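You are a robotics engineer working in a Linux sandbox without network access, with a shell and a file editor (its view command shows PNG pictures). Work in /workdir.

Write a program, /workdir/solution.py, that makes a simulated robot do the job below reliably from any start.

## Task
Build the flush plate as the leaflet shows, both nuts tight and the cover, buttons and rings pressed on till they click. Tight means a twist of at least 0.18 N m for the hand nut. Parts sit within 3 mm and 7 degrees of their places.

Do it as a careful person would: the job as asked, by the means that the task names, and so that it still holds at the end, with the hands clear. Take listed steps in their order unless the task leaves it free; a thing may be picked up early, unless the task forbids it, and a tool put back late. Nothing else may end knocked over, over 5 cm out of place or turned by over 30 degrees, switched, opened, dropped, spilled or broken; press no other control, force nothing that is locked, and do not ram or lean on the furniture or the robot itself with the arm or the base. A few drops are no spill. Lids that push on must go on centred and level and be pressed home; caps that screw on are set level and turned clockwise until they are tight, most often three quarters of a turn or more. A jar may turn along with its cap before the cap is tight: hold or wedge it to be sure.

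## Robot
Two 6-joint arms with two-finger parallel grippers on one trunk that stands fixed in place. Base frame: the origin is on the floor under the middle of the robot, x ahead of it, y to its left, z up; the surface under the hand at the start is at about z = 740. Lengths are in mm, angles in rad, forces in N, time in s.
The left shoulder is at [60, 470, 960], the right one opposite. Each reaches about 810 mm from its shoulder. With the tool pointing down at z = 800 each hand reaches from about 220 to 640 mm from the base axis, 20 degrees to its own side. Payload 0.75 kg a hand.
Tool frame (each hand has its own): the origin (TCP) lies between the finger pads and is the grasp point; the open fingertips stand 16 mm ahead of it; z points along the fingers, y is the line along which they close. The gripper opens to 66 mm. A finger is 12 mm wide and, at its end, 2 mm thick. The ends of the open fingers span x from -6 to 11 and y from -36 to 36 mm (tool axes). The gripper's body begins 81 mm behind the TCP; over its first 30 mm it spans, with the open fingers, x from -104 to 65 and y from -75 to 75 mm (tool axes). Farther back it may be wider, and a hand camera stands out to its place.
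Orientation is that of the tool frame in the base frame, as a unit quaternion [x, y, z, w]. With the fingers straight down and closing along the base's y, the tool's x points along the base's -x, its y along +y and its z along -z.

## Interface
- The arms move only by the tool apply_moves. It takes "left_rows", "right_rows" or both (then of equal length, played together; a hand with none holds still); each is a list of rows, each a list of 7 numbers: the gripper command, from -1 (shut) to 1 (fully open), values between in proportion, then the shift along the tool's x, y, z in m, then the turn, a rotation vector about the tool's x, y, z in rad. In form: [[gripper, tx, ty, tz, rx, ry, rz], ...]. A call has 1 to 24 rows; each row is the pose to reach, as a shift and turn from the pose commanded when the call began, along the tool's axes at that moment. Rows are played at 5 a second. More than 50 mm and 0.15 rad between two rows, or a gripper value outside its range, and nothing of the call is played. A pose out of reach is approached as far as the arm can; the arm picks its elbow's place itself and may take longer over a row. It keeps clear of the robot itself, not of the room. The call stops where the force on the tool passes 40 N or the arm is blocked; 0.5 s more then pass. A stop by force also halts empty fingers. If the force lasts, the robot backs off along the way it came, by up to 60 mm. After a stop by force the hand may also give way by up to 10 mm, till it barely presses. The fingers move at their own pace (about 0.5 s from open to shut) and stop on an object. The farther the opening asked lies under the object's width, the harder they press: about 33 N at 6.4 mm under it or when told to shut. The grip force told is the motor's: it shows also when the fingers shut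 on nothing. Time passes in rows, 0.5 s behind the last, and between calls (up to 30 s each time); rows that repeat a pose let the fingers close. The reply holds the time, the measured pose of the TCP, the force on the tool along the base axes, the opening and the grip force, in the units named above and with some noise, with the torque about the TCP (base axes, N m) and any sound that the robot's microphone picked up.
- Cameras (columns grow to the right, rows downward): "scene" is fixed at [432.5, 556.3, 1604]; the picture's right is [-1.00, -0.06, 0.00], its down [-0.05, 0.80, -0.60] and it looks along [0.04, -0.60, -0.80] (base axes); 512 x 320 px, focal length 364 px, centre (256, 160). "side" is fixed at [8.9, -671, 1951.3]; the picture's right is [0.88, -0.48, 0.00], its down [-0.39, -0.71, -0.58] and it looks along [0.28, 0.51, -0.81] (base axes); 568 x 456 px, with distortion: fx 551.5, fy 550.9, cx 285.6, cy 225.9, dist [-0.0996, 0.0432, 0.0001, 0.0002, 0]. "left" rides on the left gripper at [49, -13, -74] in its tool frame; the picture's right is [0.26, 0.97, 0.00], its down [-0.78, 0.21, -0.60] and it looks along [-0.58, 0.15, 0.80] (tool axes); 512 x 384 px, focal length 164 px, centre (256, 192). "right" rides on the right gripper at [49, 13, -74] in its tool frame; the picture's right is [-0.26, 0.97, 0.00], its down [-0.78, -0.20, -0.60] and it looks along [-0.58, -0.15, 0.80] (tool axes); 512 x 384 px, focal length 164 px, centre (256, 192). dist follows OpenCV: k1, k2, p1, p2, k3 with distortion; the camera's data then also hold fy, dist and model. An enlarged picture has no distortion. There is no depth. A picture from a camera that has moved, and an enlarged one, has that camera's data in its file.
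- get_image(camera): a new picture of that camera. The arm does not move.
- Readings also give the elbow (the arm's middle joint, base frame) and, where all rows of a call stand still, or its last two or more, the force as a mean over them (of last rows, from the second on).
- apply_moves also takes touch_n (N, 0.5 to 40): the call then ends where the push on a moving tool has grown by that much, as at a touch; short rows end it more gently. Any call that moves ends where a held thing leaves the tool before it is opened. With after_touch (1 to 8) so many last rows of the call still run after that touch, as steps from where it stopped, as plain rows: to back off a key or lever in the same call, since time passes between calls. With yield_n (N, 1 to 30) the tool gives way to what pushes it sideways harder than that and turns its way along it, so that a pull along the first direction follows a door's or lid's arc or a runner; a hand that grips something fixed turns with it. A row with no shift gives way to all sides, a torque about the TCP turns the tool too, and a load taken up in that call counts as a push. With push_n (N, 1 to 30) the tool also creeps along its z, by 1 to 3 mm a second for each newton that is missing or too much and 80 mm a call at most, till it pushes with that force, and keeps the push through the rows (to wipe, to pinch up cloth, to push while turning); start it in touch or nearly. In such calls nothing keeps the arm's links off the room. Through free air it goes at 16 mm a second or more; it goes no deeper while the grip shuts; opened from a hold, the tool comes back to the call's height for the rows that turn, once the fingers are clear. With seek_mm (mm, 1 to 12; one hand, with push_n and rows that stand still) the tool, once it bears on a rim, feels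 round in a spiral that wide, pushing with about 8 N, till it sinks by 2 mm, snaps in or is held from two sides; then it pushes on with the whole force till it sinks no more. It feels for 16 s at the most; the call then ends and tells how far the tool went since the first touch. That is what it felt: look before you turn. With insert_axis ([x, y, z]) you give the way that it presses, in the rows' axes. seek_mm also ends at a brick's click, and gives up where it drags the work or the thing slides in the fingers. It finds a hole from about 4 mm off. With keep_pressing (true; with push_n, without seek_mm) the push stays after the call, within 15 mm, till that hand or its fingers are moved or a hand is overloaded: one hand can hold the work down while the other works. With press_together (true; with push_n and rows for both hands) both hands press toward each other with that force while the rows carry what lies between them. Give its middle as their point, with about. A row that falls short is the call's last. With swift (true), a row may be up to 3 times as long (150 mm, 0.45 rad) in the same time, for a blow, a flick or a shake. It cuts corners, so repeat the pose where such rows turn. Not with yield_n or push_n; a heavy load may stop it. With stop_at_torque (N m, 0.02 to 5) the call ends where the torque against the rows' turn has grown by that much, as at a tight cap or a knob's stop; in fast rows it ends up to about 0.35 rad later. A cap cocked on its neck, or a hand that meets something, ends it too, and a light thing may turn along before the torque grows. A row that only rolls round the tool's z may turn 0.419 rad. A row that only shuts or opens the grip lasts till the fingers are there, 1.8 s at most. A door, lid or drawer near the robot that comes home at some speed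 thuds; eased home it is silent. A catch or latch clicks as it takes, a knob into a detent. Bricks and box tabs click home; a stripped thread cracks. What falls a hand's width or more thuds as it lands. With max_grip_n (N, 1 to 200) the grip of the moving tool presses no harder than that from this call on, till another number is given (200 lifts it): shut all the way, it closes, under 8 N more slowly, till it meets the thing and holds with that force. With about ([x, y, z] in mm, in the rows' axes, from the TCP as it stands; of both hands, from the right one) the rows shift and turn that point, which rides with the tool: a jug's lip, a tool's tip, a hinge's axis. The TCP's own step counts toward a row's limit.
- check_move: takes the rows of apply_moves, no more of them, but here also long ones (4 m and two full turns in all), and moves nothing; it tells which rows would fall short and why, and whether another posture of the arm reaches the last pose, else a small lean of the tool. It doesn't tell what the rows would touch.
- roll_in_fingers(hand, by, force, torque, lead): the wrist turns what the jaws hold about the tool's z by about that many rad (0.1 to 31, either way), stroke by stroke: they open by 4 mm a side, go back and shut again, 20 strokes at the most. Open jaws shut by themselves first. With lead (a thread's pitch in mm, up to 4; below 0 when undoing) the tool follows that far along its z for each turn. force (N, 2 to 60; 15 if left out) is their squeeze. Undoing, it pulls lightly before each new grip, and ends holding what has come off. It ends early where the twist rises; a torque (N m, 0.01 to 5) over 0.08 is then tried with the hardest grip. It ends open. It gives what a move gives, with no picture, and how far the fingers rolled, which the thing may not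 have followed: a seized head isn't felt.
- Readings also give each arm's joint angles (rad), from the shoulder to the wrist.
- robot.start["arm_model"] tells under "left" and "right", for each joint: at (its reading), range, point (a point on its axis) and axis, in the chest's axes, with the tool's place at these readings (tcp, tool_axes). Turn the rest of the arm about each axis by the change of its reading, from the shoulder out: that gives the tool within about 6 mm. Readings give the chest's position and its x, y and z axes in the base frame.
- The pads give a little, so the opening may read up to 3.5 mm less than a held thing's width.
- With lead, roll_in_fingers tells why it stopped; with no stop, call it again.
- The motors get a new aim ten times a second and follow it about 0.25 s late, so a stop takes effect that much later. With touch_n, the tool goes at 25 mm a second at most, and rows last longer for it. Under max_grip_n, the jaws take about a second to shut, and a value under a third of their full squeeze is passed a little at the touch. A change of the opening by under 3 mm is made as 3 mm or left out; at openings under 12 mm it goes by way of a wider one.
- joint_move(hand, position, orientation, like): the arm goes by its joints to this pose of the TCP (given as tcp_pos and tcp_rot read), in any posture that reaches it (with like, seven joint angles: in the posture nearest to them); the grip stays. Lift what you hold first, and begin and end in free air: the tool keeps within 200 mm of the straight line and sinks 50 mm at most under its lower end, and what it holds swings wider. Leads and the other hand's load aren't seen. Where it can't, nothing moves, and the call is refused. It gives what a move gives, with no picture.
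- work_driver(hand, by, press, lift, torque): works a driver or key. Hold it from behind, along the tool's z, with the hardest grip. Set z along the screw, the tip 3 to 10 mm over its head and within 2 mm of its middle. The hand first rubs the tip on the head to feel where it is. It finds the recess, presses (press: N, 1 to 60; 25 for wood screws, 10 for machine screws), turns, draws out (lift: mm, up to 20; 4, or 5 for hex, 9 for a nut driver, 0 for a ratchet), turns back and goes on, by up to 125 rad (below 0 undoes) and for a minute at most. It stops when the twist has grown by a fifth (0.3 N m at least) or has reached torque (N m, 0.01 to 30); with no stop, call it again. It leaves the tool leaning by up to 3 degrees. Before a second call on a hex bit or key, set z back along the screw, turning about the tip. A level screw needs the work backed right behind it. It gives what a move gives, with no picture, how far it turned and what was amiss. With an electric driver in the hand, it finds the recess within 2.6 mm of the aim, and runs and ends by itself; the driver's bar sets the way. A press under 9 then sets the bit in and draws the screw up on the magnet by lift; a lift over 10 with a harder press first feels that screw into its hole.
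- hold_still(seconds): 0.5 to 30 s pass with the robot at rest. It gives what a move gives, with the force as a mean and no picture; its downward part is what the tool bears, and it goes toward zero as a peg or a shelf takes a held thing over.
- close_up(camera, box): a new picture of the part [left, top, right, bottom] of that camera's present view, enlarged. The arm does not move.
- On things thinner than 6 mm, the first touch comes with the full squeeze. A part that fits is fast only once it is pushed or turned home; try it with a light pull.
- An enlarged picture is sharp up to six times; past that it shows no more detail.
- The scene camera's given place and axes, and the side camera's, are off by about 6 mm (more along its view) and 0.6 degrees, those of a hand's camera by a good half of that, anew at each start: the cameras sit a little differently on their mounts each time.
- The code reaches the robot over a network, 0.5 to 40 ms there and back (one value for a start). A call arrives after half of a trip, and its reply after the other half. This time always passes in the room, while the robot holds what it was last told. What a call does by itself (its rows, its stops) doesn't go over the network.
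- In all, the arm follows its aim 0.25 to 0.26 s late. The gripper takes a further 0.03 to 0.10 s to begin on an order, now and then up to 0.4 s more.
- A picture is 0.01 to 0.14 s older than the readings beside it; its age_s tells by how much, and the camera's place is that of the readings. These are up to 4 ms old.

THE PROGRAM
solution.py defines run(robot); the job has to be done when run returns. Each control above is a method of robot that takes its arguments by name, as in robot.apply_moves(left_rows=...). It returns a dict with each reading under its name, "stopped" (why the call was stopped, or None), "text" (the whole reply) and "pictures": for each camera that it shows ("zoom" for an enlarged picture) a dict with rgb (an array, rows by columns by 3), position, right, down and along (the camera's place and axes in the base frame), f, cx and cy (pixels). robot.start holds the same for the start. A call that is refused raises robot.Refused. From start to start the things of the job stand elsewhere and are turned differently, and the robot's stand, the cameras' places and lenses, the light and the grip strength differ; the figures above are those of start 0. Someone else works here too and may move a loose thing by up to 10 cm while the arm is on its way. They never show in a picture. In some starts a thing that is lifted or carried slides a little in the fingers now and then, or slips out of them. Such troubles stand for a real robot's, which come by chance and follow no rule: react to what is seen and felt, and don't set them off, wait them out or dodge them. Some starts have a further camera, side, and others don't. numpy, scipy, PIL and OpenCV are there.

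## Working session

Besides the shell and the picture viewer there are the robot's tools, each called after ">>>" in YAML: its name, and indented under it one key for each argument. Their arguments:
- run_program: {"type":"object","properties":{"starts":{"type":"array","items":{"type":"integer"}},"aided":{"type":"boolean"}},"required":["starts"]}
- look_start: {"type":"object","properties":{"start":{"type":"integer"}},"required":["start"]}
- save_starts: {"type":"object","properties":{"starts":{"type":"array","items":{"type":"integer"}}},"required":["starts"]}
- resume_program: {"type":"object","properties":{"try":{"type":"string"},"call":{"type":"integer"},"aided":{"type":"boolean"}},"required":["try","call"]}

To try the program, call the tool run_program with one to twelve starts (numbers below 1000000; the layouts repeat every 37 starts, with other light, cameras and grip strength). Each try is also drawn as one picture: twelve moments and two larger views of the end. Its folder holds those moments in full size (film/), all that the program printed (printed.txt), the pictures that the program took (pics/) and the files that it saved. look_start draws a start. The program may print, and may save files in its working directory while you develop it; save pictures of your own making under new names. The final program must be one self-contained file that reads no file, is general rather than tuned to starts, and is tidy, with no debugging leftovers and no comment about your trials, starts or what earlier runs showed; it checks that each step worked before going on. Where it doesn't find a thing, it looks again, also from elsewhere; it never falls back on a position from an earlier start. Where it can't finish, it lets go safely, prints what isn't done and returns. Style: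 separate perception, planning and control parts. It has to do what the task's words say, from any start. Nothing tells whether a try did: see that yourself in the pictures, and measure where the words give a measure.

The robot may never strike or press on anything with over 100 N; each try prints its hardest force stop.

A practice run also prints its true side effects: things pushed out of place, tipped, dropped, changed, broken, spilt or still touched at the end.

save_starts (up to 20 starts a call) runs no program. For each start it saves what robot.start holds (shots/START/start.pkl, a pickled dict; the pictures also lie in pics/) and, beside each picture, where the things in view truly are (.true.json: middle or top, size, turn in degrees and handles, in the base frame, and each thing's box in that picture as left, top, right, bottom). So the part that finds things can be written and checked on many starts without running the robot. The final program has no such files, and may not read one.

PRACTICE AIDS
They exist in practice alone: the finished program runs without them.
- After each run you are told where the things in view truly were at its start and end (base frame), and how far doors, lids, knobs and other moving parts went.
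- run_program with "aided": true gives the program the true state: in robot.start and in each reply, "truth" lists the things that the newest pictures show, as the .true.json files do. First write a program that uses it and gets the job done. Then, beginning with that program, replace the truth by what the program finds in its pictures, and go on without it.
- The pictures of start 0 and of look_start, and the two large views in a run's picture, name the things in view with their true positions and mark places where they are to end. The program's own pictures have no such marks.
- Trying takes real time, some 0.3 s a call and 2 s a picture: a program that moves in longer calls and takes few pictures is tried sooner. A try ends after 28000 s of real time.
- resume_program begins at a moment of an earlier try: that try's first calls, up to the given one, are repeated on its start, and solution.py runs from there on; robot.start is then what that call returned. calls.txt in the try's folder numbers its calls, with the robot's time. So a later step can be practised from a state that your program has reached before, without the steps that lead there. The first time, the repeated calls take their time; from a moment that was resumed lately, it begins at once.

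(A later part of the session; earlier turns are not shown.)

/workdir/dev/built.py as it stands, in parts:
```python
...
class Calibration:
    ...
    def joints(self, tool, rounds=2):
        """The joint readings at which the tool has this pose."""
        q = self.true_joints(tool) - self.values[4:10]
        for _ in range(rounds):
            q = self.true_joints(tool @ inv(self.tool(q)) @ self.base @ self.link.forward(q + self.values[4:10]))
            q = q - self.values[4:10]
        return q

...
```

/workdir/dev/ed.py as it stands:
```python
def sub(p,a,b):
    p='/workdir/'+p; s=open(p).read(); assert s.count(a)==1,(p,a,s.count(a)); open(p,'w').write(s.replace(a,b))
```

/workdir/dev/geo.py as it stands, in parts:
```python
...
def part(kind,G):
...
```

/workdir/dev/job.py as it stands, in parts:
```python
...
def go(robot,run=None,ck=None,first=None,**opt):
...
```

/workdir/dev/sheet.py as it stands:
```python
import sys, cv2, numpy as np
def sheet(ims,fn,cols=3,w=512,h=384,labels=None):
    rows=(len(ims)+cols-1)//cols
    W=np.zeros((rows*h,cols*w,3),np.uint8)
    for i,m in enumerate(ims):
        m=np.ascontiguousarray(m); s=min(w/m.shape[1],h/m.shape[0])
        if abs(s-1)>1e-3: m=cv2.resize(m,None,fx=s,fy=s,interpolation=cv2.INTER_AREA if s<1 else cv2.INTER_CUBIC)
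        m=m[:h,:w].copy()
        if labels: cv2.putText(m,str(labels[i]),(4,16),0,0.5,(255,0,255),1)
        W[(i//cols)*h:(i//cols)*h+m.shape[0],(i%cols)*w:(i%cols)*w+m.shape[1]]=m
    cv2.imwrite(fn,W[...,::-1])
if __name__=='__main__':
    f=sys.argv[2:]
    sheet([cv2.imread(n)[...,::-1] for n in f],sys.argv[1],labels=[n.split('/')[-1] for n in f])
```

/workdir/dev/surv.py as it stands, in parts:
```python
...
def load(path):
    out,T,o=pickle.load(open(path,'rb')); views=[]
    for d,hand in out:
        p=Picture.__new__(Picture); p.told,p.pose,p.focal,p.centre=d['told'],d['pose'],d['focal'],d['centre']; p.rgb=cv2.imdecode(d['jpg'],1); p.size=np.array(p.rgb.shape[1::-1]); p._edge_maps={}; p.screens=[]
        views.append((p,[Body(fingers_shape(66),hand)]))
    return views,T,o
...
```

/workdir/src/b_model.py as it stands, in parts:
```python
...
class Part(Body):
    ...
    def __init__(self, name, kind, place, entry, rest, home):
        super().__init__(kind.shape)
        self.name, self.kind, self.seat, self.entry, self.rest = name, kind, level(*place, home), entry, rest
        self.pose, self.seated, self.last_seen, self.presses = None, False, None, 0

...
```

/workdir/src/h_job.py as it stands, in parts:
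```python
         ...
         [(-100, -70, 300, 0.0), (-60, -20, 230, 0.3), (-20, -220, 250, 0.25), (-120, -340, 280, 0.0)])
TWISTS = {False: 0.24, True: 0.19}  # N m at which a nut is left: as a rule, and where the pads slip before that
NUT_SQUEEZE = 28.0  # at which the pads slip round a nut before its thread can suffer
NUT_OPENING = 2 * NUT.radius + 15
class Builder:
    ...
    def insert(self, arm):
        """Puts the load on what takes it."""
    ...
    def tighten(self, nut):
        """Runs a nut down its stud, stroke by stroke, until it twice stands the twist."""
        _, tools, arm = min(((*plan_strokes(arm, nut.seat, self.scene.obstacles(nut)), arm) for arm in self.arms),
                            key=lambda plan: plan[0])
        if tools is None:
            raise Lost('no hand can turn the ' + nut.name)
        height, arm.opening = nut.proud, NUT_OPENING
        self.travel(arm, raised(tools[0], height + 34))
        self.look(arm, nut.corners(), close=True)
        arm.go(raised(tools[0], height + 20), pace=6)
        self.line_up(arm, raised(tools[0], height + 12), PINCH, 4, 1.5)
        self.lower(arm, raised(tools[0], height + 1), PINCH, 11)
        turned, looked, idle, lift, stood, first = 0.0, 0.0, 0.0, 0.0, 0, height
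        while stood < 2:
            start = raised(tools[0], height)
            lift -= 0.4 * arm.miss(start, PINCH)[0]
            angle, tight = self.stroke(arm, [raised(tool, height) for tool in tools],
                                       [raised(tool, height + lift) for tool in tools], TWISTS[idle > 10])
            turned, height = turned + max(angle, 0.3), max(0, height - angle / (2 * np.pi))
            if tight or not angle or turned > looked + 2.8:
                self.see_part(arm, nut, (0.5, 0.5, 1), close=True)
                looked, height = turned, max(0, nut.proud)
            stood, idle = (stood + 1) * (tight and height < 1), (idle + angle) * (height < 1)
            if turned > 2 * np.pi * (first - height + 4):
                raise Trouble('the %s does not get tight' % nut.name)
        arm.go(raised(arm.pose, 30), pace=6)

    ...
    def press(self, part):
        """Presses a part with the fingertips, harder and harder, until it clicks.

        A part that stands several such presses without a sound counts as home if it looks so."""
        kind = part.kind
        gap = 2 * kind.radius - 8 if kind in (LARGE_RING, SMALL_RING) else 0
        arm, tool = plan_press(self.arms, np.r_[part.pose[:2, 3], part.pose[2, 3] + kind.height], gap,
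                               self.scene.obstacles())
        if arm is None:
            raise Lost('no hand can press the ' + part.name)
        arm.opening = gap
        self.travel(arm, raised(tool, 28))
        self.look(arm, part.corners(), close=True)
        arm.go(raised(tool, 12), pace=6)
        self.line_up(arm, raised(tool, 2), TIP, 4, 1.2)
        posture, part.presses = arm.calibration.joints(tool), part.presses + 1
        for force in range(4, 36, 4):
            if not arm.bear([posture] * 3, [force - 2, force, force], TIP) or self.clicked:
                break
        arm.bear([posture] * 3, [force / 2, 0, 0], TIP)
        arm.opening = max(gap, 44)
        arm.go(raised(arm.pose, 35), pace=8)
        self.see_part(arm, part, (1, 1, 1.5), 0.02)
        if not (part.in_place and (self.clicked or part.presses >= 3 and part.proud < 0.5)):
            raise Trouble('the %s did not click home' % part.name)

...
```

```bash
cd /workdir/dev; PYTHONPATH=$PYTHONPATH:. python - <<'E'
from harness import *
seen=set()
for d in sorted(glob.glob('/workdir/runs/0[34]*'))[::-1]:
    k=d.split('_')[-1]
    if k in seen: continue
    try: first,calls=pickle.load(open(d+'/log.pkl','rb'))
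    except Exception: continue
    seen.add(k); G={'left':[],'right':[]}; S=[]
    for c in calls:
        if c[0]=='apply_moves':
            for side in G:
                if side+'_rows' in c[1] and c[1][side+'_rows'][-1][0]==-1 and c[2][side+'_finger_gap']>8:
                    (S if 'stop_at_torque' in c[1] else G[side]).append(c[2][side+'_grip_force'])
    print(k,[np.round(np.median(v or [0]),1) for v in (*G.values(),S)],end=' | ')
E
cd ..; grep -h -B1 -A3 "rub" runs/040_start21/o.txt | cut -c1-140 | head -70
```

```text
start3 [np.float64(33.0), np.float64(32.9), np.float64(25.7)] | start22 [np.float64(32.9), np.float64(32.9), np.float64(25.6)] | start21 [np.float64(33.0), np.float64(32.9), np.float64(25.7)] | start18 [np.float64(33.0), np.float64(32.9), np.float64(25.6)] | start17 [np.float64(33.0), np.float64(32.9), np.float64(25.7)] | start11 [np.float64(33.0), np.float64(32.9), np.float64(25.7)] | start1 [np.float64(33.0), np.float64(32.8), np.float64(25.7)] | start0 [np.float64(32.9), np.float64(32.8), np.float64(25.8)] | start9 [np.float64(33.0), np.float64(33.0), np.float64(24.1)] | start6 [np.float64(33.0), np.float64(32.9), np.float64(24.2)] | start4 [np.float64(33.0), np.float64(31.7), np.float64(24.4)] | start2 [np.float64(33.0), np.float64(32.9), np.float64(23.8)] | start15 [np.float64(33.1), np.float64(32.9), np.float64(23.9)] | start10 [np.float64(32.9), np.float64(33.0), np.float64(24.3)] | start7 [np.float64(32.9), np.float64(32.9), np.float64(23.9)] | start23 [np.float64(29.7), np.float64(30.1), np.float64(23.3)] | start20 [np.float64(32.7), np.float64(32.9), np.float64(24.1)] | start19 [np.float64(32.8), np.float64(33.0), np.float64(24.1)] | start12 [np.float64(32.9), np.float64(32.6), np.float64(23.9)] | start16 [np.float64(33.0), np.float64(32.8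), np.float64(23.8)] | start14 [np.float64(32.9), np.float64(33.0), np.float64(23.7)] | start13 [np.float64(32.8), np.float64(32.2), np.float64(24.4)] | start8 [np.float64(32.8), np.float64(33.0), np.float64(23.7)] | start5 [np.float64(27.9), np.float64(28.0), np.float64(28.0)] | [112]     low 3 h 7.9 [-1.73  2.8   0.   -2.24  4.15  1.41] Fz 9.1
        rub 1.5 h -5.2 Fz 0.2
[116]     low 3 h 1.3 [ 0.43  0.59  0.   -6.47 -6.72  2.17] Fz 3.1
[119]   held [  0.12   0.31  -0.86 -18.93 112.74   9.06] share 0.76 n 369 at [41.73  0.23 26.23] axis [  75.89 -104.26] gap 26.2
[120]     up 0 h 6.9 [   1.48   -0.79   -0.   -105.31  -76.41    0.  ]
--
[130]     low 2 h 10.6 [-3.28  2.83  0.    5.3   6.99 -2.01] Fz 8.7
        rub 1.5 h -0.1 Fz 6.7
        rub 2.2 h -0.1 Fz 6.7
        rub 3.0 h -9.9 Fz -1.1
[133]     low 0 h 0.7 [  1.97  -1.49   0.   -11.19 -11.34  -1.66] Fz -1.1
[136]   held [-0.29 -0.01  0.08 -0.87 -9.91  0.43] share 0.79 n 368 at [41.8   0.19 24.51] axis [ 9.77 -7.47] gap 26.2
[140]   part far hand nut [-0.25 -0.3   0.48  0.21  6.27 -0.  ] share 0.81 n 416 [41.69 -0.29 24.48]
--
[376]     low 2 h 9.8 [-0.48  1.48  0.   -1.04  1.93 -0.9 ] Fz 9.7
        rub 1.5 h -3.5 Fz 1.2
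[380]     low 3 h 0.0 [ 0.81 -0.67  0.   -7.01 -7.95  1.36] Fz 3.8
[383]   held [ 0.22 -0.07 -0.13 -2.17  9.44  0.18] share 0.91 n 146 at [-0.64 42.06  8.35] axis [ 17.34 -12.07] gap 10.7
[387]   part red push rod [-0.46 -0.05  0.62  2.46 -0.22 -0.  ] share 0.88 n 154 [-0.45 41.99  8.62]
--
[414]     low 2 h 8.5 [-0.06  0.05  0.   -8.7  -7.9  -0.41] Fz 10.2
        rub 1.5 h -6.3 Fz -1.6
[417]     low 2 h 0.7 [  1.09  -1.64   0.   -11.74 -14.88  -2.26] Fz 1.5
[420]   held [-0.    0.02 -0.03  4.58  1.56 -1.58] share 0.90 n 118 at [ -0.36 -41.44   8.54] axis [26.46 -7.09] gap 10.7
[424]   part blue push rod [-0.53  0.66  0.4   1.44 -0.48  0.  ] share 0.88 n 153 [ -0.52 -41.31   8.4 ]
--
[655]     low 3 h 8.3 [-1.34 -0.6   0.   -2.61 -2.32 -1.62] Fz 6.3
        rub 1.5 h 0.1 Fz 6.8
        rub 2.2 h -0.0 Fz 4.9
        rub 3.0 h -0.0 Fz 5.0
[661]   held [  0.11  -0.01  -0.07   0.28 -25.88  -0.05] share 0.81 n 370 at [-0.84 40.25 41.64] axis [ -7.65 -13.28] gap 44.5
[662]     up 0 h 2.3 [  0.48   1.93   0.   -10.39   3.88  -0.  ]
      locate right [-0.11  0.25 -0.15 -0.45 -0.8  -0.64] share 0.73 n 1278
--
[824]     low 2 h 2.9 [  2.14   1.05   0.     7.95 -10.63  -0.05] Fz 5.3
        rub 1.5 h -0.8 Fz 4.2
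        rub 2.2 h -1.7 Fz 3.4
[826]     low 0 h 1.2 [ 0.12 -0.05  0.    2.48 -3.35  0.53] Fz 3.4
[829]   held [ -0.47  -0.02  -0.16  -4.36 136.46   1.27] share 0.80 n 739 at [ -1.65 -43.54  44.76] axis [103.65  97.76] gap 45.8
[831]     up 1 h 11.4 [  1.33   1.16   0.    13.06 -24.32  -1.81]
--
[839]     low 4 h 2.2 [-0.19 -1.53  0.   -0.88 -7.83  2.91] Fz 5.4
        rub 1.5 h -0.1 Fz 4.2
        rub 2.2 h -0.2 Fz 5.5
        rub 3.0 h -2.6 Fz 1.7
[842]     low 0 h -0.3 [-0.45  0.22  0.   -0.79  1.8   1.57] Fz 1.7
[845]   held [-0.38  0.01 -0.04  0.34 84.03 -0.22] share 0.80 n 667 at [ -0.02 -42.43  43.38] axis [56.38 58.8 ] gap 45.8
[847]     up 1 h 7.5 [  0.19   0.31  -0.    14.2  -19.7   -3.89]
```

```bash
cd /workdir; sed -n '/FIT far hand/,/TIGHTEN/p' runs/040_start21/o.txt | cut -c1-140 | tail -26; sed -n '/FIT small trim/,$p' runs/040_start21/o.txt | cut -c1-140 | tail -32
```

```text
     truth far hand nut [-129.  -38.    8.] yaw -84.0 tilt 0 [ 0. 17.]
[88]     up 2 h 3.7 [ 0.83  0.44  0.   -6.9  -3.55  0.02]
[91]     low 3 h -0.6 [  0.09  -0.98   0.   -12.2   -7.47  -0.54] Fz 2.6
[95]   held [ 0.18 -0.36 -1.24 -8.81  3.01  3.2 ] share 0.47 n 331 at [-128.47  -38.65   27.41] axis [ -5.45 -15.02] gap 26.8
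[98]   held [ 0.21  0.04 -0.5  -8.32 -1.38  3.03] share 0.48 n 332 at [42.29  1.67 59.69] axis [ 1.57 -9.03] gap 26.8
[101]     up 2 h 11.0 [-0.22  1.66  0.    0.73 -6.06  5.3 ]
      locate left [ 0.29 -0.3   0.3   0.82  2.62 -0.21] share 0.64 n 1451
[104]   held [ 0.08  0.05 -0.21 -7.34 -1.35  2.67] share 0.53 n 333 at [44.79 -4.11 45.46] axis [-13.    9.2] gap 26.8
[109]     up 5 h 7.0 [  1.75  -0.44   0.   -11.36  -5.26  -0.16]
[112]     low 3 h 7.9 [-1.73  2.8   0.   -2.24  4.15  1.41] Fz 9.1
        rub 1.5 h -5.2 Fz 0.2
[116]     low 3 h 1.3 [ 0.43  0.59  0.   -6.47 -6.72  2.17] Fz 3.1
[119]   held [  0.12   0.31  -0.86 -18.93 112.74   9.06] share 0.76 n 369 at [41.73  0.23 26.23] axis [  75.89 -104.26] gap 26.2
[120]     up 0 h 6.9 [   1.48   -0.79   -0.   -105.31  -76.41    0.  ]
      locate left [ 0.1  -0.11 -0.34  0.52  1.09  0.28] share 0.67 n 1496
[123]   held [ 0.01  0.01 -0.02 -0.92 -7.22  0.57] share 0.75 n 372 at [42.62 -0.88 41.14] axis [ 62.33 -91.33] gap 26.2
[128]     up 5 h 2.2 [  0.22   0.21   0.   -11.68  -9.34  -1.4 ]
[130]     low 2 h 10.6 [-3.28  2.83  0.    5.3   6.99 -2.01] Fz 8.7
        rub 1.5 h -0.1 Fz 6.7
        rub 2.2 h -0.1 Fz 6.7
        rub 3.0 h -9.9 Fz -1.1
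[133]     low 0 h 0.7 [  1.97  -1.49   0.   -11.19 -11.34  -1.66] Fz -1.1
[136]   held [-0.29 -0.01  0.08 -0.87 -9.91  0.43] share 0.79 n 368 at [41.8   0.19 24.51] axis [ 9.77 -7.47] gap 26.2
[140]   part far hand nut [-0.25 -0.3   0.48  0.21  6.27 -0.  ] share 0.81 n 416 [41.69 -0.29 24.48]
     truth far hand nut [41.  1. 32.] yaw -74.0 tilt 0 [24. 41.]
[140] TIGHTEN far hand nut
[818]   held [ 0.02 -0.01 -0.07 -0.56  0.61  0.09] share 0.92 n 965 at [  0.87 -42.33  59.95] axis [-0.26  5.06] gap 45.8
[822]     up 4 h 1.8 [-0.05 -0.63  0.    7.18 -3.18  0.35]
[824]     low 2 h 2.9 [  2.14   1.05   0.     7.95 -10.63  -0.05] Fz 5.3
        rub 1.5 h -0.8 Fz 4.2
        rub 2.2 h -1.7 Fz 3.4
[826]     low 0 h 1.2 [ 0.12 -0.05  0.    2.48 -3.35  0.53] Fz 3.4
[829]   held [ -0.47  -0.02  -0.16  -4.36 136.46   1.27] share 0.80 n 739 at [ -1.65 -43.54  44.76] axis [103.65  97.76] gap 45.8
[831]     up 1 h 11.4 [  1.33   1.16   0.    13.06 -24.32  -1.81]
      locate right [ 0.22  0.22  0.71  1.05  5.71 -1.14] share 0.84 n 1172
[834]   held [-0.01  0.    0.06 -0.44 -3.84  0.15] share 0.82 n 993 at [ -0.25 -41.31  66.5 ] axis [ 4.38 -4.13] gap 45.8
[835]     up 1 h 4.7 [-0.46  0.41  0.    9.22 -2.77  1.49]
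[839]     low 4 h 2.2 [-0.19 -1.53  0.   -0.88 -7.83  2.91] Fz 5.4
        rub 1.5 h -0.1 Fz 4.2
        rub 2.2 h -0.2 Fz 5.5
        rub 3.0 h -2.6 Fz 1.7
[842]     low 0 h -0.3 [-0.45  0.22  0.   -0.79  1.8   1.57] Fz 1.7
[845]   held [-0.38  0.01 -0.04  0.34 84.03 -0.22] share 0.80 n 667 at [ -0.02 -42.43  43.38] axis [56.38 58.8 ] gap 45.8
[847]     up 1 h 7.5 [  0.19   0.31  -0.    14.2  -19.7   -3.89]
      locate right [ 0.03 -0.02 -0.02  1.59  1.   -3.06] share 0.86 n 1204
[850]   held [  0.04  -0.    -0.    -0.49 -10.74   0.25] share 0.80 n 965 at [  0.26 -41.02  63.92] axis [ 2.77 -4.58] gap 45.8
[851]     up 1 h 7.4 [-0.18  0.38 -0.    7.84 -6.3   2.25]
[855]     low 4 h 1.0 [-0.44 -0.8   0.    4.82 -7.43 -3.88] Fz 4.4
[858]   held [ 0.01  0.01 -0.07 -0.59  0.07  0.24] share 0.91 n 726 at [ -0.14 -41.92  44.25] axis [8.22 5.73] gap 45.8
[862]   part small trim ring [ 0.65  0.47 -0.49 -1.4   1.32  0.  ] share 0.86 n 589 [  0.64 -41.54  41.51]
     truth small trim ring [  3. -47.  48.] yaw -74.0 tilt 0 [42. 53.]
[862] PRESS small trim ring
      locate right [-0.09  0.01  0.24 -0.11  1.47 -0.46] share 0.79 n 524
[867]     up 1 h 3.5 [ 0.23  0.03  0.    6.36 -9.42  0.1 ]
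   HEARD 'snap'
[875]   part small trim ring [-0.25 -0.19 -1.51 -2.07  2.71 -0.  ] share 0.86 n 618 [  0.37 -41.75  40.  ]
     truth small trim ring [  2. -47.  47.] yaw -74.0 tilt 0 [41. 52.]
The flush plate is built.
```

```bash
cd /workdir/dev; python - <<'E'
from ed import sub
sub('src/h_job.py','TWISTS = {False: 0.24, True: 0.19}','TWISTS = {False: 0.28, True: 0.21}')
sub('src/h_job.py','NUT_SQUEEZE = 28.0','NUT_SQUEEZE = 31.0')
sub('src/h_job.py','''        height, arm.opening = nut.proud, NUT_OPENING
''','''        height, arm.opening, nut.tries = nut.proud, NUT_OPENING, nut.tries + 1
''')
sub('src/h_job.py','TWISTS[idle > 10])','TWISTS[idle > 10 or nut.tries > 1])')
sub('src/h_job.py','posture, part.presses = arm.calibration.joints(tool), part.presses + 1','posture, part.tries = arm.calibration.joints(tool), part.tries + 1')
sub('src/h_job.py','part.presses >= 3','part.tries >= 3')
sub('src/b_model.py','self.presses','self.tries')
E
python build.py; cd ..; cat > solution.py <<'E'
import sys,os; sys.path.insert(0,'/workdir/dev')
from job import *
def run(robot):
    n=int(os.getcwd().split('start')[-1])
    drops={39:{'cross brace':1,'cover plate':1},43:{'cross brace':1,'cover plate':1},47:{'red push rod':2,'blue push rod':2},
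           46:{'far hand nut':2,'spring on the red rod':2,'small flush button':2}}.get(n,{})
    go(robot,drops=drops,goon=True)
E
```

```text
(no output)
```

>>> run_program:
  starts: [44,45,42,51,39,43,47,46]
  aided: true

```text
start 44: the program ran to its end; ended at 1143 s after 840 calls; force stops 0; side effects: none; picture: runs/041_start44/film.png
truly, at the start (base frame, mm): cross brace middle [707.0, 205.0, 764.0], turned -90.0 degrees; red push rod middle [431.0, 13.0, 766.0], turned 33.0 degrees; return spring middle [481.0, 182.0, 756.0], turned 104.0 degrees; blue push rod middle [463.0, 278.0, 766.0], turned -68.0 degrees; return spring middle [422.0, 195.0, 756.0], turned -107.0 degrees; hand nut middle [430.0, 133.0, 757.0], turned 51.0 degrees; large flush button middle [454.0, -138.0, 761.0], turned 3.0 degrees; hand nut middle [624.0, 257.0, 757.0], turned 177.0 degrees; small flush button middle [472.0, -258.0, 761.0], turned -90.0 degrees; cover plate middle [596.0, -269.0, 767.0], turned -90.0 degrees; large trim ring middle [617.0, 130.0, 754.0], turned -90.0 degrees; small trim ring middle [472.0, -331.0, 754.0], turned -90.0 degrees; back plate middle [572.0, -35.0, 769.0], turned -90.0 degrees; flush plate board middle [602.0, -45.0, 749.0], turned -90.0 degrees; flush plate leaflet middle [734.0, -105.0, 897.0], turned -90.0 degrees
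truly, at the end (base frame, mm): cross brace middle [572.0, -35.0, 762.0], turned -90.0 degrees; red push rod middle [572.0, 7.0, 774.0], turned 53.0 degrees; return spring middle [572.0, -77.0, 774.0], turned 77.0 degrees; blue push rod middle [572.0, -77.0, 774.0], turned -92.0 degrees; return spring middle [572.0, 7.0, 774.0], turned 172.0 degrees; hand nut middle [614.0, -35.0, 775.0], turned -11.0 degrees; large flush button middle [572.0, 7.0, 793.0], turned 86.0 degrees; hand nut middle [530.0, -35.0, 775.0], turned 91.0 degrees; small flush button middle [572.0, -77.0, 793.0], turned -98.0 degrees; cover plate middle [572.0, -35.0, 777.0], turned -90.0 degrees; large trim ring middle [572.0, 7.0, 796.0], turned -105.0 degrees; small trim ring middle [572.0, -77.0, 796.0], turned -81.0 degrees; guest soap middle [485.0, -430.0, 751.0], turned -90.0 degrees; green guest tray left front ear middle [472.0, -558.0, 741.0], turned to -0.0 degrees (shut 90.0, open 0.0); lip balm tin middle [568.0, -430.0, 750.0], turned -90.0 degrees; green guest tray left inner wall middle [548.0, -512.0, 741.0], turned to -0.0 degrees (shut 90.0, open 0.0)
truly, parts that move: green guest tray left inner wall turns from 90 (shut) to 0 (open) degrees: -0 at the start, -0 to -0 on the way, -0 at the end; green guest tray left front ear turns from 90 (shut) to 0 (open) degrees: -0 at the start, -0 to -0 on the way, -0 at the end; green guest tray left wall top turns from 90 (shut) to 0 (open) degrees: -0 at the start, -0 to -0 on the way, -0 at the end
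The flush plate is built.;  calls 840 MB 367

start 45: the program ran to its end; ended at 1201 s after 888 calls; force stops 0; side effects: none; picture: runs/041_start45/film.png
truly, at the start (base frame, mm): cross brace middle [557.0, 355.0, 764.0], turned -90.0 degrees; red push rod middle [491.0, 230.0, 766.0], turned 32.0 degrees; return spring middle [330.0, 312.0, 756.0], turned -109.0 degrees; blue push rod middle [482.0, 392.0, 766.0], turned 169.0 degrees; return spring middle [287.0, 249.0, 756.0], turned -124.0 degrees; hand nut middle [317.0, 134.0, 757.0], turned -17.0 degrees; large flush button middle [308.0, 2.0, 761.0], turned -78.0 degrees; hand nut middle [275.0, 443.0, 752.0], turned 137.0 degrees; small flush button middle [291.0, -120.0, 761.0], turned -126.0 degrees; cover plate middle [446.0, -119.0, 767.0], turned -90.0 degrees; large trim ring middle [452.0, 324.0, 754.0], turned 155.0 degrees; small trim ring middle [302.0, -206.0, 754.0], turned -142.0 degrees; flush plate leaflet middle [584.0, 45.0, 897.0], turned -90.0 degrees; back plate middle [422.0, 115.0, 769.0], turned -90.0 degrees; flush plate board middle [452.0, 105.0, 749.0], turned -90.0 degrees; guest soap middle [335.0, -280.0, 751.0], turned -90.0 degrees
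truly, at the end (base frame, mm): cross brace middle [426.0, 111.0, 762.0], turned -90.0 degrees; return spring middle [425.0, 154.0, 774.0], turned -116.0 degrees; blue push rod middle [425.0, 69.0, 774.0], turned 156.0 degrees; return spring middle [425.0, 69.0, 774.0], turned -115.0 degrees; hand nut middle [468.0, 112.0, 775.0], turned -65.0 degrees; large flush button middle [426.0, 154.0, 793.0], turned -58.0 degrees; hand nut middle [384.0, 111.0, 775.0], turned -52.0 degrees; small flush button middle [425.0, 69.0, 793.0], turned -86.0 degrees; cover plate middle [426.0, 111.0, 777.0], turned -90.0 degrees; large trim ring middle [426.0, 153.0, 796.0], turned 131.0 degrees; small trim ring middle [425.0, 69.0, 796.0], turned 174.0 degrees; green guest tray left front ear middle [322.0, -408.0, 741.0], turned to -0.0 degrees (shut 90.0, open 0.0); guest soap middle [335.0, -280.0, 751.0], turned -90.0 degrees; green guest tray left wall top middle [398.0, -385.0, 741.0], turned to -0.0 degrees (shut 90.0, open 0.0); green guest tray left inner wall middle [398.0, -362.0, 741.0], turned to -0.0 degrees (shut 90.0, open 0.0); green guest tray left outer wall middle [398.0, -408.0, 741.0], turned to 0.0 degrees (shut 90.0, open 0.0)
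truly, parts that move: green guest tray left inner wall turns from 90 (shut) to 0 (open) degrees: -0 at the start, -0 to -0 on the way, -0 at the end; green guest tray left front ear turns from 90 (shut) to 0 (open) degrees: -0 at the start, -0 to -0 on the way, -0 at the end; green guest tray left wall top turns from 90 (shut) to 0 (open) degrees: -0 at the start, -0 to -0 on the way, -0 at the end; green guest tray left outer wall turns from 90 (shut) to 0 (open) degrees: 0 at the start, 0 to 0 on the way, 0 at the end; green guest tray left back ear turns from 90 (shut) to 0 (open) degrees: 0 at the start, 0 to 0 on the way, 0 at the end
The flush plate is built.;  calls 888 MB 316

start 42: the program ran to its end; ended at 998 s after 734 calls; force stops 0; side effects: none; picture: runs/041_start42/film.png
truly, at the start (base frame, mm): cross brace middle [607.0, 305.0, 764.0], turned -90.0 degrees; red push rod middle [387.0, 266.0, 766.0], turned 129.0 degrees; return spring middle [479.0, 349.0, 756.0], turned -148.0 degrees; blue push rod middle [319.0, 224.0, 766.0], turned 79.0 degrees; return spring middle [370.0, 152.0, 756.0], turned 63.0 degrees; hand nut middle [357.0, 105.0, 757.0], turned -11.0 degrees; large flush button middle [331.0, -25.0, 761.0], turned 92.0 degrees; hand nut middle [483.0, 295.0, 757.0], turned -178.0 degrees; small flush button middle [327.0, -318.0, 752.0], turned -68.0 degrees; cover plate middle [496.0, -169.0, 767.0], turned -90.0 degrees; large trim ring middle [343.0, 372.0, 754.0], turned -59.0 degrees; small trim ring middle [326.0, -217.0, 754.0], turned -103.0 degrees; back plate middle [472.0, 65.0, 769.0], turned -90.0 degrees; flush plate board middle [502.0, 55.0, 749.0], turned -90.0 degrees; flush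 plate leaflet middle [634.0, -5.0, 897.0], turned -90.0 degrees; guest soap middle [385.0, -330.0, 751.0], turned -90.0 degrees
truly, at the end (base frame, mm): red push rod middle [473.0, 106.0, 774.0], turned 120.0 degrees; return spring middle [474.0, 106.0, 774.0], turned -177.0 degrees; blue push rod middle [474.0, 22.0, 774.0], turned 88.0 degrees; return spring middle [473.0, 22.0, 774.0], turned 66.0 degrees; hand nut middle [516.0, 64.0, 775.0], turned -50.0 degrees; large flush button middle [473.0, 106.0, 793.0], turned 112.0 degrees; hand nut middle [432.0, 64.0, 775.0], turned 139.0 degrees; small flush button middle [474.0, 22.0, 793.0], turned -8.0 degrees; cover plate middle [474.0, 64.0, 777.0], turned -90.0 degrees; large trim ring middle [474.0, 106.0, 796.0], turned -87.0 degrees; small trim ring middle [474.0, 22.0, 796.0], turned -132.0 degrees; guest soap middle [385.0, -330.0, 751.0], turned -90.0 degrees; green guest tray left front ear middle [372.0, -458.0, 741.0], turned to -0.0 degrees (shut 90.0, open 0.0); green guest tray left inner wall middle [448.0, -412.0, 741.0], turned to -0.0 degrees (shut 90.0, open 0.0); green guest tray left wall top middle [448.0, -435.0, 741.0], turned to -0.0 degrees (shut 90.0, open 0.0); lip balm tin middle [468.0, -330.0, 750.0], turned -90.0 degrees
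truly, parts that move: green guest tray left inner wall turns from 90 (shut) to 0 (open) degrees: -0 at the start, -0 to -0 on the way, -0 at the end; green guest tray left front ear turns from 90 (shut) to 0 (open) degrees: -0 at the start, -0 to -0 on the way, -0 at the end; green guest tray left wall top turns from 90 (shut) to 0 (open) degrees: -0 at the start, -0 to -0 on the way, -0 at the end
The flush plate is built.;  calls 734 MB 285

start 51: the program ran to its end; ended at 1711 s after 1250 calls; force stops 0; side effects: none; picture: runs/041_start51/film.png
truly, at the start (base frame, mm): cross brace middle [707.0, 255.0, 764.0], turned -90.0 degrees; red push rod middle [579.0, 153.0, 766.0], turned 31.0 degrees; return spring middle [511.0, 324.0, 756.0], turned -113.0 degrees; blue push rod middle [570.0, 332.0, 766.0], turned 108.0 degrees; return spring middle [418.0, 236.0, 756.0], turned -98.0 degrees; hand nut middle [483.0, 217.0, 757.0], turned 4.0 degrees; large flush button middle [455.0, -71.0, 761.0], turned 34.0 degrees; hand nut middle [470.0, 17.0, 757.0], turned 132.0 degrees; small flush button middle [458.0, -181.0, 761.0], turned 75.0 degrees; cover plate middle [596.0, -219.0, 767.0], turned -90.0 degrees; large trim ring middle [598.0, 248.0, 754.0], turned -169.0 degrees; small trim ring middle [443.0, -302.0, 754.0], turned -58.0 degrees; back plate middle [572.0, 15.0, 769.0], turned -90.0 degrees; flush plate board middle [602.0, 5.0, 749.0], turned -90.0 degrees
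truly, at the end (base frame, mm): cross brace middle [572.0, 11.0, 762.0], turned -90.0 degrees; red push rod middle [572.0, 54.0, 774.0], turned 20.0 degrees; return spring middle [572.0, 54.0, 774.0], turned -153.0 degrees; blue push rod middle [572.0, -31.0, 774.0], turned 8.0 degrees; return spring middle [573.0, -31.0, 774.0], turned 170.0 degrees; hand nut middle [530.0, 11.0, 775.0], turned -32.0 degrees; large flush button middle [572.0, 54.0, 793.0], turned 53.0 degrees; hand nut middle [614.0, 11.0, 775.0], turned 87.0 degrees; small flush button middle [572.0, -31.0, 793.0], turned 102.0 degrees; cover plate middle [572.0, 11.0, 777.0], turned -90.0 degrees; large trim ring middle [572.0, 53.0, 796.0], turned 180.0 degrees; small trim ring middle [572.0, -31.0, 796.0], turned 44.0 degrees; guest soap middle [485.0, -380.0, 751.0], turned -90.0 degrees; green guest tray left front ear middle [472.0, -508.0, 741.0], turned to -0.0 degrees (shut 90.0, open 0.0); lip balm tin middle [568.0, -380.0, 750.0], turned -90.0 degrees; green guest tray left inner wall middle [548.0, -462.0, 741.0], turned to -0.0 degrees (shut 90.0, open 0.0)
truly, parts that move: green guest tray left inner wall turns from 90 (shut) to 0 (open) degrees: -0 at the start, -0 to -0 on the way, -0 at the end; green guest tray left front ear turns from 90 (shut) to 0 (open) degrees: -0 at the start, -0 to -0 on the way, -0 at the end
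The flush plate is built.;  calls 1250 MB 577

start 39: the program ran to its end; ended at 1449 s after 1111 calls; force stops 0; side effects: none; picture: runs/041_start39/film.png
truly, at the start (base frame, mm): cross brace middle [557.0, 305.0, 764.0], turned -90.0 degrees; red push rod middle [402.0, 263.0, 766.0], turned 59.0 degrees; return spring middle [451.0, 286.0, 756.0], turned 156.0 degrees; blue push rod middle [290.0, 172.0, 766.0], turned 70.0 degrees; return spring middle [270.0, 229.0, 756.0], turned -177.0 degrees; hand nut middle [314.0, 58.0, 757.0], turned 149.0 degrees; large flush button middle [291.0, -56.0, 761.0], turned 25.0 degrees; hand nut middle [465.0, 336.0, 757.0], turned -150.0 degrees; small flush button middle [322.0, -158.0, 761.0], turned -90.0 degrees; cover plate middle [446.0, -169.0, 767.0], turned -90.0 degrees; large trim ring middle [467.0, 230.0, 754.0], turned -90.0 degrees; small trim ring middle [281.0, -255.0, 754.0], turned -46.0 degrees; back plate middle [422.0, 65.0, 769.0], turned -90.0 degrees; flush plate board middle [452.0, 55.0, 749.0], turned -90.0 degrees; flush plate leaflet middle [584.0, -5.0, 897.0], turned -90.0 degrees; guest soap middle [335.0, -330.0, 751.0], turned -90.0 degrees
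truly, at the end (base frame, mm): cross brace middle [422.0, 66.0, 762.0], turned -90.0 degrees; red push rod middle [422.0, 107.0, 774.0], turned 51.0 degrees; return spring middle [422.0, 23.0, 774.0], turned 147.0 degrees; blue push rod middle [422.0, 23.0, 774.0], turned 74.0 degrees; return spring middle [422.0, 107.0, 774.0], turned -177.0 degrees; hand nut middle [464.0, 65.0, 775.0], turned 141.0 degrees; large flush button middle [422.0, 107.0, 793.0], turned 46.0 degrees; hand nut middle [380.0, 65.0, 775.0], turned 152.0 degrees; small flush button middle [422.0, 23.0, 793.0], turned -75.0 degrees; cover plate middle [422.0, 65.0, 777.0], turned -90.0 degrees; large trim ring middle [422.0, 107.0, 796.0], turned -143.0 degrees; small trim ring middle [422.0, 23.0, 796.0], turned -74.0 degrees; guest soap middle [335.0, -330.0, 751.0], turned -90.0 degrees; green guest tray left front ear middle [322.0, -458.0, 741.0], turned to -0.0 degrees (shut 90.0, open 0.0); green guest tray left inner wall middle [398.0, -412.0, 741.0], turned to -0.0 degrees (shut 90.0, open 0.0); lip balm tin middle [418.0, -330.0, 750.0], turned -90.0 degrees
truly, parts that move: green guest tray left inner wall turns from 90 (shut) to 0 (open) degrees: -0 at the start, -0 to -0 on the way, -0 at the end; green guest tray left front ear turns from 90 (shut) to 0 (open) degrees: -0 at the start, -0 to -0 on the way, -0 at the end; green guest tray left wall top turns from 90 (shut) to 0 (open) degrees: -0 at the start, -0 to -0 on the way, -0 at the end; green guest tray left outer wall turns from 90 (shut) to 0 (open) degrees: 0 at the start, 0 to 0 on the way, 0 at the end
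The flush plate is built.;  calls 1111 MB 341

start 43: the program ran to its end; ended at 1272 s after 1068 calls; force stops 0; side effects: flush rod full on the floor; picture: runs/041_start43/film.png
truly, at the start (base frame, mm): cross brace middle [607.0, 255.0, 764.0], turned -90.0 degrees; red push rod middle [313.0, 49.0, 766.0], turned 58.0 degrees; return spring middle [385.0, 78.0, 756.0], turned -31.0 degrees; blue push rod middle [352.0, 35.0, 766.0], turned -9.0 degrees; return spring middle [366.0, 282.0, 756.0], turned -24.0 degrees; hand nut middle [517.0, 270.0, 757.0], turned -91.0 degrees; large flush button middle [344.0, -87.0, 761.0], turned -8.0 degrees; hand nut middle [476.0, 256.0, 757.0], turned 4.0 degrees; small flush button middle [320.0, -193.0, 761.0], turned -84.0 degrees; cover plate middle [496.0, -219.0, 767.0], turned -90.0 degrees; large trim ring middle [332.0, 143.0, 754.0], turned 99.0 degrees; small trim ring middle [326.0, -306.0, 754.0], turned 118.0 degrees; back plate middle [472.0, 15.0, 769.0], turned -90.0 degrees; flush plate leaflet middle [634.0, -55.0, 897.0], turned -90.0 degrees; flush plate board middle [502.0, 5.0, 749.0], turned -90.0 degrees; guest soap middle [385.0, -380.0, 751.0], turned -90.0 degrees
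truly, at the end (base frame, mm): cross brace middle [478.0, 13.0, 762.0], turned -90.0 degrees; return spring middle [478.0, 55.0, 774.0], turned -56.0 degrees; blue push rod middle [479.0, -30.0, 774.0], turned -27.0 degrees; return spring middle [479.0, -30.0, 774.0], turned 37.0 degrees; hand nut middle [520.0, 12.0, 775.0], turned -151.0 degrees; large flush button middle [350.0, -91.0, 761.0], turned -7.0 degrees; hand nut middle [436.0, 12.0, 775.0], turned -49.0 degrees; small flush button middle [327.0, -197.0, 761.0], turned -84.0 degrees; cover plate middle [503.0, -222.0, 767.0], turned -90.0 degrees; large trim ring middle [338.0, 139.0, 754.0], turned 99.0 degrees; small trim ring middle [333.0, -310.0, 754.0], turned 118.0 degrees; back plate middle [478.0, 12.0, 769.0], turned -90.0 degrees; flush plate board middle [508.0, 2.0, 749.0], turned -90.0 degrees; flush plate leaflet middle [640.0, -58.0, 897.0], turned -90.0 degrees; guest soap middle [385.0, -380.0, 751.0], turned -90.0 degrees; green guest tray left front ear middle [372.0, -508.0, 741.0], turned to -0.0 degrees (shut 90.0, open 0.0)
truly, parts that move: green guest tray left inner wall turns from 90 (shut) to 0 (open) degrees: -0 at the start, -0 to -0 on the way, -0 at the end; green guest tray left front ear turns from 90 (shut) to 0 (open) degrees: -0 at the start, -0 to -0 on the way, -0 at the end; green guest tray left wall top turns from 90 (shut) to 0 (open) degrees: -0 at the start, -0 to -0 on the way, -0 at the end
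Traceback (most recent call last):
  File "/workdir/dev/job.py", line 119, in go
    s.build()
    ~~~~~~~^^
  File "/workdir/dev/built.py", line 1946, in build
    self.inspect(inner)
    ~~~~~~~~~~~~^^^^^^^
  File "/workdir/dev/job.py", line 19, in <lambda>
    setattr(cls,name,lambda s,*a,**k:f(orig,s,*a,**k))
                                     ~^^^^^^^^^^^^^^^
  File "/workdir/dev/job.py", line 93, in _
    dump(s,'inspect'); say(s,'INSPECT'); NOW['insp']=1; o(s,parts); NOW['insp']=0
                                                        ~^^^^^^^^^
  File "/workdir/dev/built.py", line 1932, in inspect
    evidence = self.scene.evidence(pictures, part.kind, part.pose, self.scene.things(part))[0]
               ~~~~~~~~~~~~~~~~~~~^^^^^^^^^^^^^^^^^^^^^^^^^^^^^^^^^^^^^^^^^^^^^^^^^^^^^^^^^
  File "/workdir/dev/job.py", line 19, in <lambda>
    setattr(cls,name,lambda s,*a,**k:f(orig,s,*a,**k))
                                     ~^^^^^^^^^^^^^^^
  File "/workdir/dev/job.py", line 88, in _
    r=o(s,pics,kind,pose,bodies)
  File "/workdir/dev/built.py", line 1007, in evidence
    middle = put(pose, kind.middle)
  File "/workdir/dev/built.py", line 72, in put
    return np.asarray(points, float) @ pose[:3, :3].T + pose[:3, 3]
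                                       ~~~~^^^^^^^^
TypeError: 'NoneType' object is not subscriptable
Not done (going on): the red push rod is nowhere to be seen;  calls 1068 MB 417

start 47: the program ran to its end; ended at 1259 s after 1031 calls; force stops 0; side effects: none; picture: runs/041_start47/film.png
truly, at the start (base frame, mm): cross brace middle [607.0, 255.0, 764.0], turned -90.0 degrees; red push rod middle [384.0, 130.0, 766.0], turned 140.0 degrees; return spring middle [444.0, 142.0, 756.0], turned -75.0 degrees; blue push rod middle [356.0, 211.0, 766.0], turned -173.0 degrees; return spring middle [521.0, 315.0, 756.0], turned -77.0 degrees; hand nut middle [337.0, 166.0, 757.0], turned 95.0 degrees; large flush button middle [344.0, -113.0, 761.0], turned -22.0 degrees; hand nut middle [322.0, 91.0, 757.0], turned -36.0 degrees; small flush button middle [337.0, -187.0, 761.0], turned -50.0 degrees; cover plate middle [496.0, -219.0, 767.0], turned -90.0 degrees; large trim ring middle [517.0, 180.0, 754.0], turned -90.0 degrees; small trim ring middle [348.0, -11.0, 754.0], turned -115.0 degrees; back plate middle [472.0, 15.0, 769.0], turned -90.0 degrees; flush plate leaflet middle [634.0, -55.0, 897.0], turned -90.0 degrees; flush plate board middle [502.0, 5.0, 749.0], turned -90.0 degrees; guest soap middle [385.0, -380.0, 751.0], turned -90.0 degrees
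truly, at the end (base frame, mm): cross brace middle [473.0, 14.0, 762.0], turned -90.0 degrees; blue push rod middle [473.0, -28.0, 774.0], turned 169.0 degrees; return spring middle [473.0, -28.0, 774.0], turned -75.0 degrees; hand nut middle [431.0, 14.0, 775.0], turned 42.0 degrees; large flush button middle [473.0, 56.0, 793.0], turned -1.0 degrees; hand nut middle [515.0, 14.0, 775.0], turned -81.0 degrees; small flush button middle [473.0, -28.0, 793.0], turned -52.0 degrees; cover plate middle [473.0, 14.0, 777.0], turned -90.0 degrees; large trim ring middle [473.0, 56.0, 796.0], turned -68.0 degrees; small trim ring middle [473.0, -28.0, 796.0], turned -131.0 degrees; guest soap middle [385.0, -380.0, 751.0], turned -90.0 degrees; green guest tray left front ear middle [372.0, -508.0, 741.0], turned to -0.0 degrees (shut 90.0, open 0.0); lip balm tin middle [468.0, -380.0, 750.0], turned -90.0 degrees; green guest tray left inner wall middle [448.0, -462.0, 741.0], turned to -0.0 degrees (shut 90.0, open 0.0); green guest tray left wall top middle [448.0, -485.0, 741.0], turned to -0.0 degrees (shut 90.0, open 0.0); green guest tray left outer wall middle [448.0, -508.0, 741.0], turned to 0.0 degrees (shut 90.0, open 0.0)
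truly, parts that move: green guest tray left inner wall turns from 90 (shut) to 0 (open) degrees: -0 at the start, -0 to -0 on the way, -0 at the end; green guest tray left front ear turns from 90 (shut) to 0 (open) degrees: -0 at the start, -0 to -0 on the way, -0 at the end; green guest tray left wall top turns from 90 (shut) to 0 (open) degrees: -0 at the start, -0 to -0 on the way, -0 at the end; green guest tray left outer wall turns from 90 (shut) to 0 (open) degrees: 0 at the start, 0 to 0 on the way, 0 at the end
The flush plate is built.;  calls 1031 MB 325

start 46: the program ran to its end; ended at 2622 s after 2272 calls; force stops 0; side effects: none; picture: runs/041_start46/film.png
truly, at the start (base frame, mm): cross brace middle [607.0, 205.0, 764.0], turned -90.0 degrees; red push rod middle [381.0, 153.0, 766.0], turned 36.0 degrees; return spring middle [545.0, 96.0, 756.0], turned 123.0 degrees; blue push rod middle [474.0, 181.0, 766.0], turned -139.0 degrees; return spring middle [324.0, 144.0, 756.0], turned 75.0 degrees; hand nut middle [514.0, 203.0, 757.0], turned -33.0 degrees; large flush button middle [344.0, -185.0, 761.0], turned 170.0 degrees; hand nut middle [348.0, -94.0, 757.0], turned -153.0 degrees; small flush button middle [372.0, -258.0, 761.0], turned -90.0 degrees; cover plate middle [496.0, -269.0, 767.0], turned -90.0 degrees; large trim ring middle [337.0, 4.0, 754.0], turned 60.0 degrees; small trim ring middle [334.0, -331.0, 754.0], turned -111.0 degrees; flush plate leaflet middle [633.0, -105.0, 897.0], turned -90.0 degrees; back plate middle [472.0, -35.0, 769.0], turned -90.0 degrees; flush plate board middle [502.0, -45.0, 749.0], turned -90.0 degrees; guest soap middle [385.0, -430.0, 751.0], turned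 -90.0 degrees
truly, at the end (base frame, mm): cross brace middle [470.0, -35.0, 762.0], turned -90.0 degrees; red push rod middle [470.0, 6.0, 774.0], turned 35.0 degrees; return spring middle [470.0, 6.0, 774.0], turned 127.0 degrees; blue push rod middle [470.0, -77.0, 774.0], turned -167.0 degrees; return spring middle [471.0, -78.0, 774.0], turned -155.0 degrees; hand nut middle [513.0, -36.0, 775.0], turned -50.0 degrees; large flush button middle [470.0, 6.0, 793.0], turned -158.0 degrees; hand nut middle [424.0, -97.0, 765.0], turned 155.0 degrees; small flush button middle [470.0, -77.0, 793.0], turned -96.0 degrees; cover plate middle [471.0, -36.0, 777.0], turned -90.0 degrees; large trim ring middle [471.0, 6.0, 796.0], turned 71.0 degrees; small trim ring middle [471.0, -78.0, 796.0], turned -94.0 degrees; guest soap middle [385.0, -430.0, 751.0], turned -90.0 degrees; lip balm tin middle [468.0, -430.0, 750.0], turned -90.0 degrees; green guest tray left front ear middle [372.0, -558.0, 741.0], turned to -0.0 degrees (shut 90.0, open 0.0); green guest tray left inner wall middle [448.0, -512.0, 741.0], turned to -0.0 degrees (shut 90.0, open 0.0)
truly, parts that move: green guest tray left inner wall turns from 90 (shut) to 0 (open) degrees: -0 at the start, -0 to -0 on the way, -0 at the end; green guest tray left front ear turns from 90 (shut) to 0 (open) degrees: -0 at the start, -0 to -0 on the way, -0 at the end; green guest tray left outer wall turns from 90 (shut) to 0 (open) degrees: 0 at the start, 0 to 0 on the way, 0 at the end; green guest tray left wall top turns from 90 (shut) to 0 (open) degrees: -0 at the start, -0 to -0 on the way, -0 at the end
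Not done (going on): the near hand nut could not be fitted; Not done (going on): the near hand nut could not be fitted; The flush plate is built.;  calls 2272 MB 453
```

```bash
cd /workdir; python dev/summ.py 041 | cut -c1-200 | grep -v "dropped\.$"
```

```text
041_start39 built takes 15 maxcost 2.1 rubs 8 nuts ['24deg z18. n20 1.89/-0.35 0.00/-0.33', '33deg z18. n13 2.83/-0.15 0.14/-0.23'] cpu ['242']
         HEARD 'thud'
      Trying again: the spring on the blue rod is not where it was expected.
041_start42 built takes 12 maxcost 2.3 rubs 2 nuts ['37deg z18. n23 1.49/-0.3 0.00/-0.35', '32deg z18. n13 2.70/-0.32 0.00/-0.07'] cpu ['103']
041_start43 FAILED takes 11 maxcost 2.4 rubs 12 nuts ['27deg z18. n29 0.41/-0.34', '3deg z18. n2 0.00/-0.29 0.00/-0.18', '39deg z18. n14 0.00/-0.23 0.14/-0.19'] cpu ['161']
      Trying again: the cross brace is not where it was expected.
      Trying again: the cross brace is not where it was expected.
      Trying again: the left arm cannot reach its goal.
      Trying again: the fingers came off the nut.
         HEARD 'thud'
      Trying again: the red push rod is not where it was expected.
      Not done (going on): the red push rod is nowhere to be seen
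      TypeError: 'NoneType' object is not subscriptable
041_start44 built takes 15 maxcost 5.7 rubs 0 nuts ['33deg z18. n37 0.27/-0.39 0.41/-0.3', '40deg z18. n22 0.41/-0.35 0.14/-0.36'] cpu ['109']
041_start45 built takes 12 maxcost 2.9 rubs 6 nuts ['34deg z18. n17 2.03/-0.17 0.00/-0.31', '39deg z18. n14 0.14/-0.31 0.14/-0.23'] cpu ['217']
041_start46 built takes 17 maxcost 3.2 rubs 8 nuts ['35deg z18. n27 1.22/-0.4 0.27/-0.28'] cpu ['822']
      Trying again: no hand can take the near hand nut as it seems to lie.
      Trying again: no hand can take the near hand nut as it seems to lie.
      Trying again: no hand can take the near hand nut as it seems to lie.
      Trying again: no hand can take the near hand nut as it seems to lie.
      Trying again: no hand can take the near hand nut as it seems to lie.
      Trying again: no hand can take the near hand nut as it seems to lie.
      Trying again: no hand can take the near hand nut as it seems to lie.
      Trying again: no hand can take the near hand nut as it seems to lie.
      Trying again: no hand can take the near hand nut as it seems to lie.
      Trying again: no hand can take the near hand nut as it seems to lie.
      Not done (going on): the near hand nut could not be fitted
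      Trying again: no hand can take the near hand nut as it seems to lie.
      Trying again: no hand can take the near hand nut as it seems to lie.
      Trying again: no hand can take the near hand nut as it seems to lie.
      Trying again: no hand can take the near hand nut as it seems to lie.
      Trying again: no hand can take the near hand nut as it seems to lie.
      Trying again: no hand can take the near hand nut as it seems to lie.
      Trying again: no hand can take the near hand nut as it seems to lie.
      Trying again: no hand can take the near hand nut as it seems to lie.
      Trying again: no hand can take the near hand nut as it seems to lie.
      Trying again: no hand can take the near hand nut as it seems to lie.
      Not done (going on): the near hand nut could not be fitted
         HEARD 'thud'
041_start47 built takes 15 maxcost 3.9 rubs 3 nuts ['33deg z18. n27 0.95/-0.31 0.00/-0.19', '39deg z18. n14 0.00/-0.27 0.00/-0.27'] cpu ['146']
         HEARD 'thud'
041_start51 built takes 15 maxcost 3.8 rubs 64 nuts ['30deg z18. n48 0.27/-0.37 0.27/-0.29', '39deg z18. n25 0.54/-0.22 0.14/-0.3'] cpu ['142']
      Trying again: the cover plate does not go in.
      Trying again: the cover plate does not go in.
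      Trying again: the cover plate does not go in.
```

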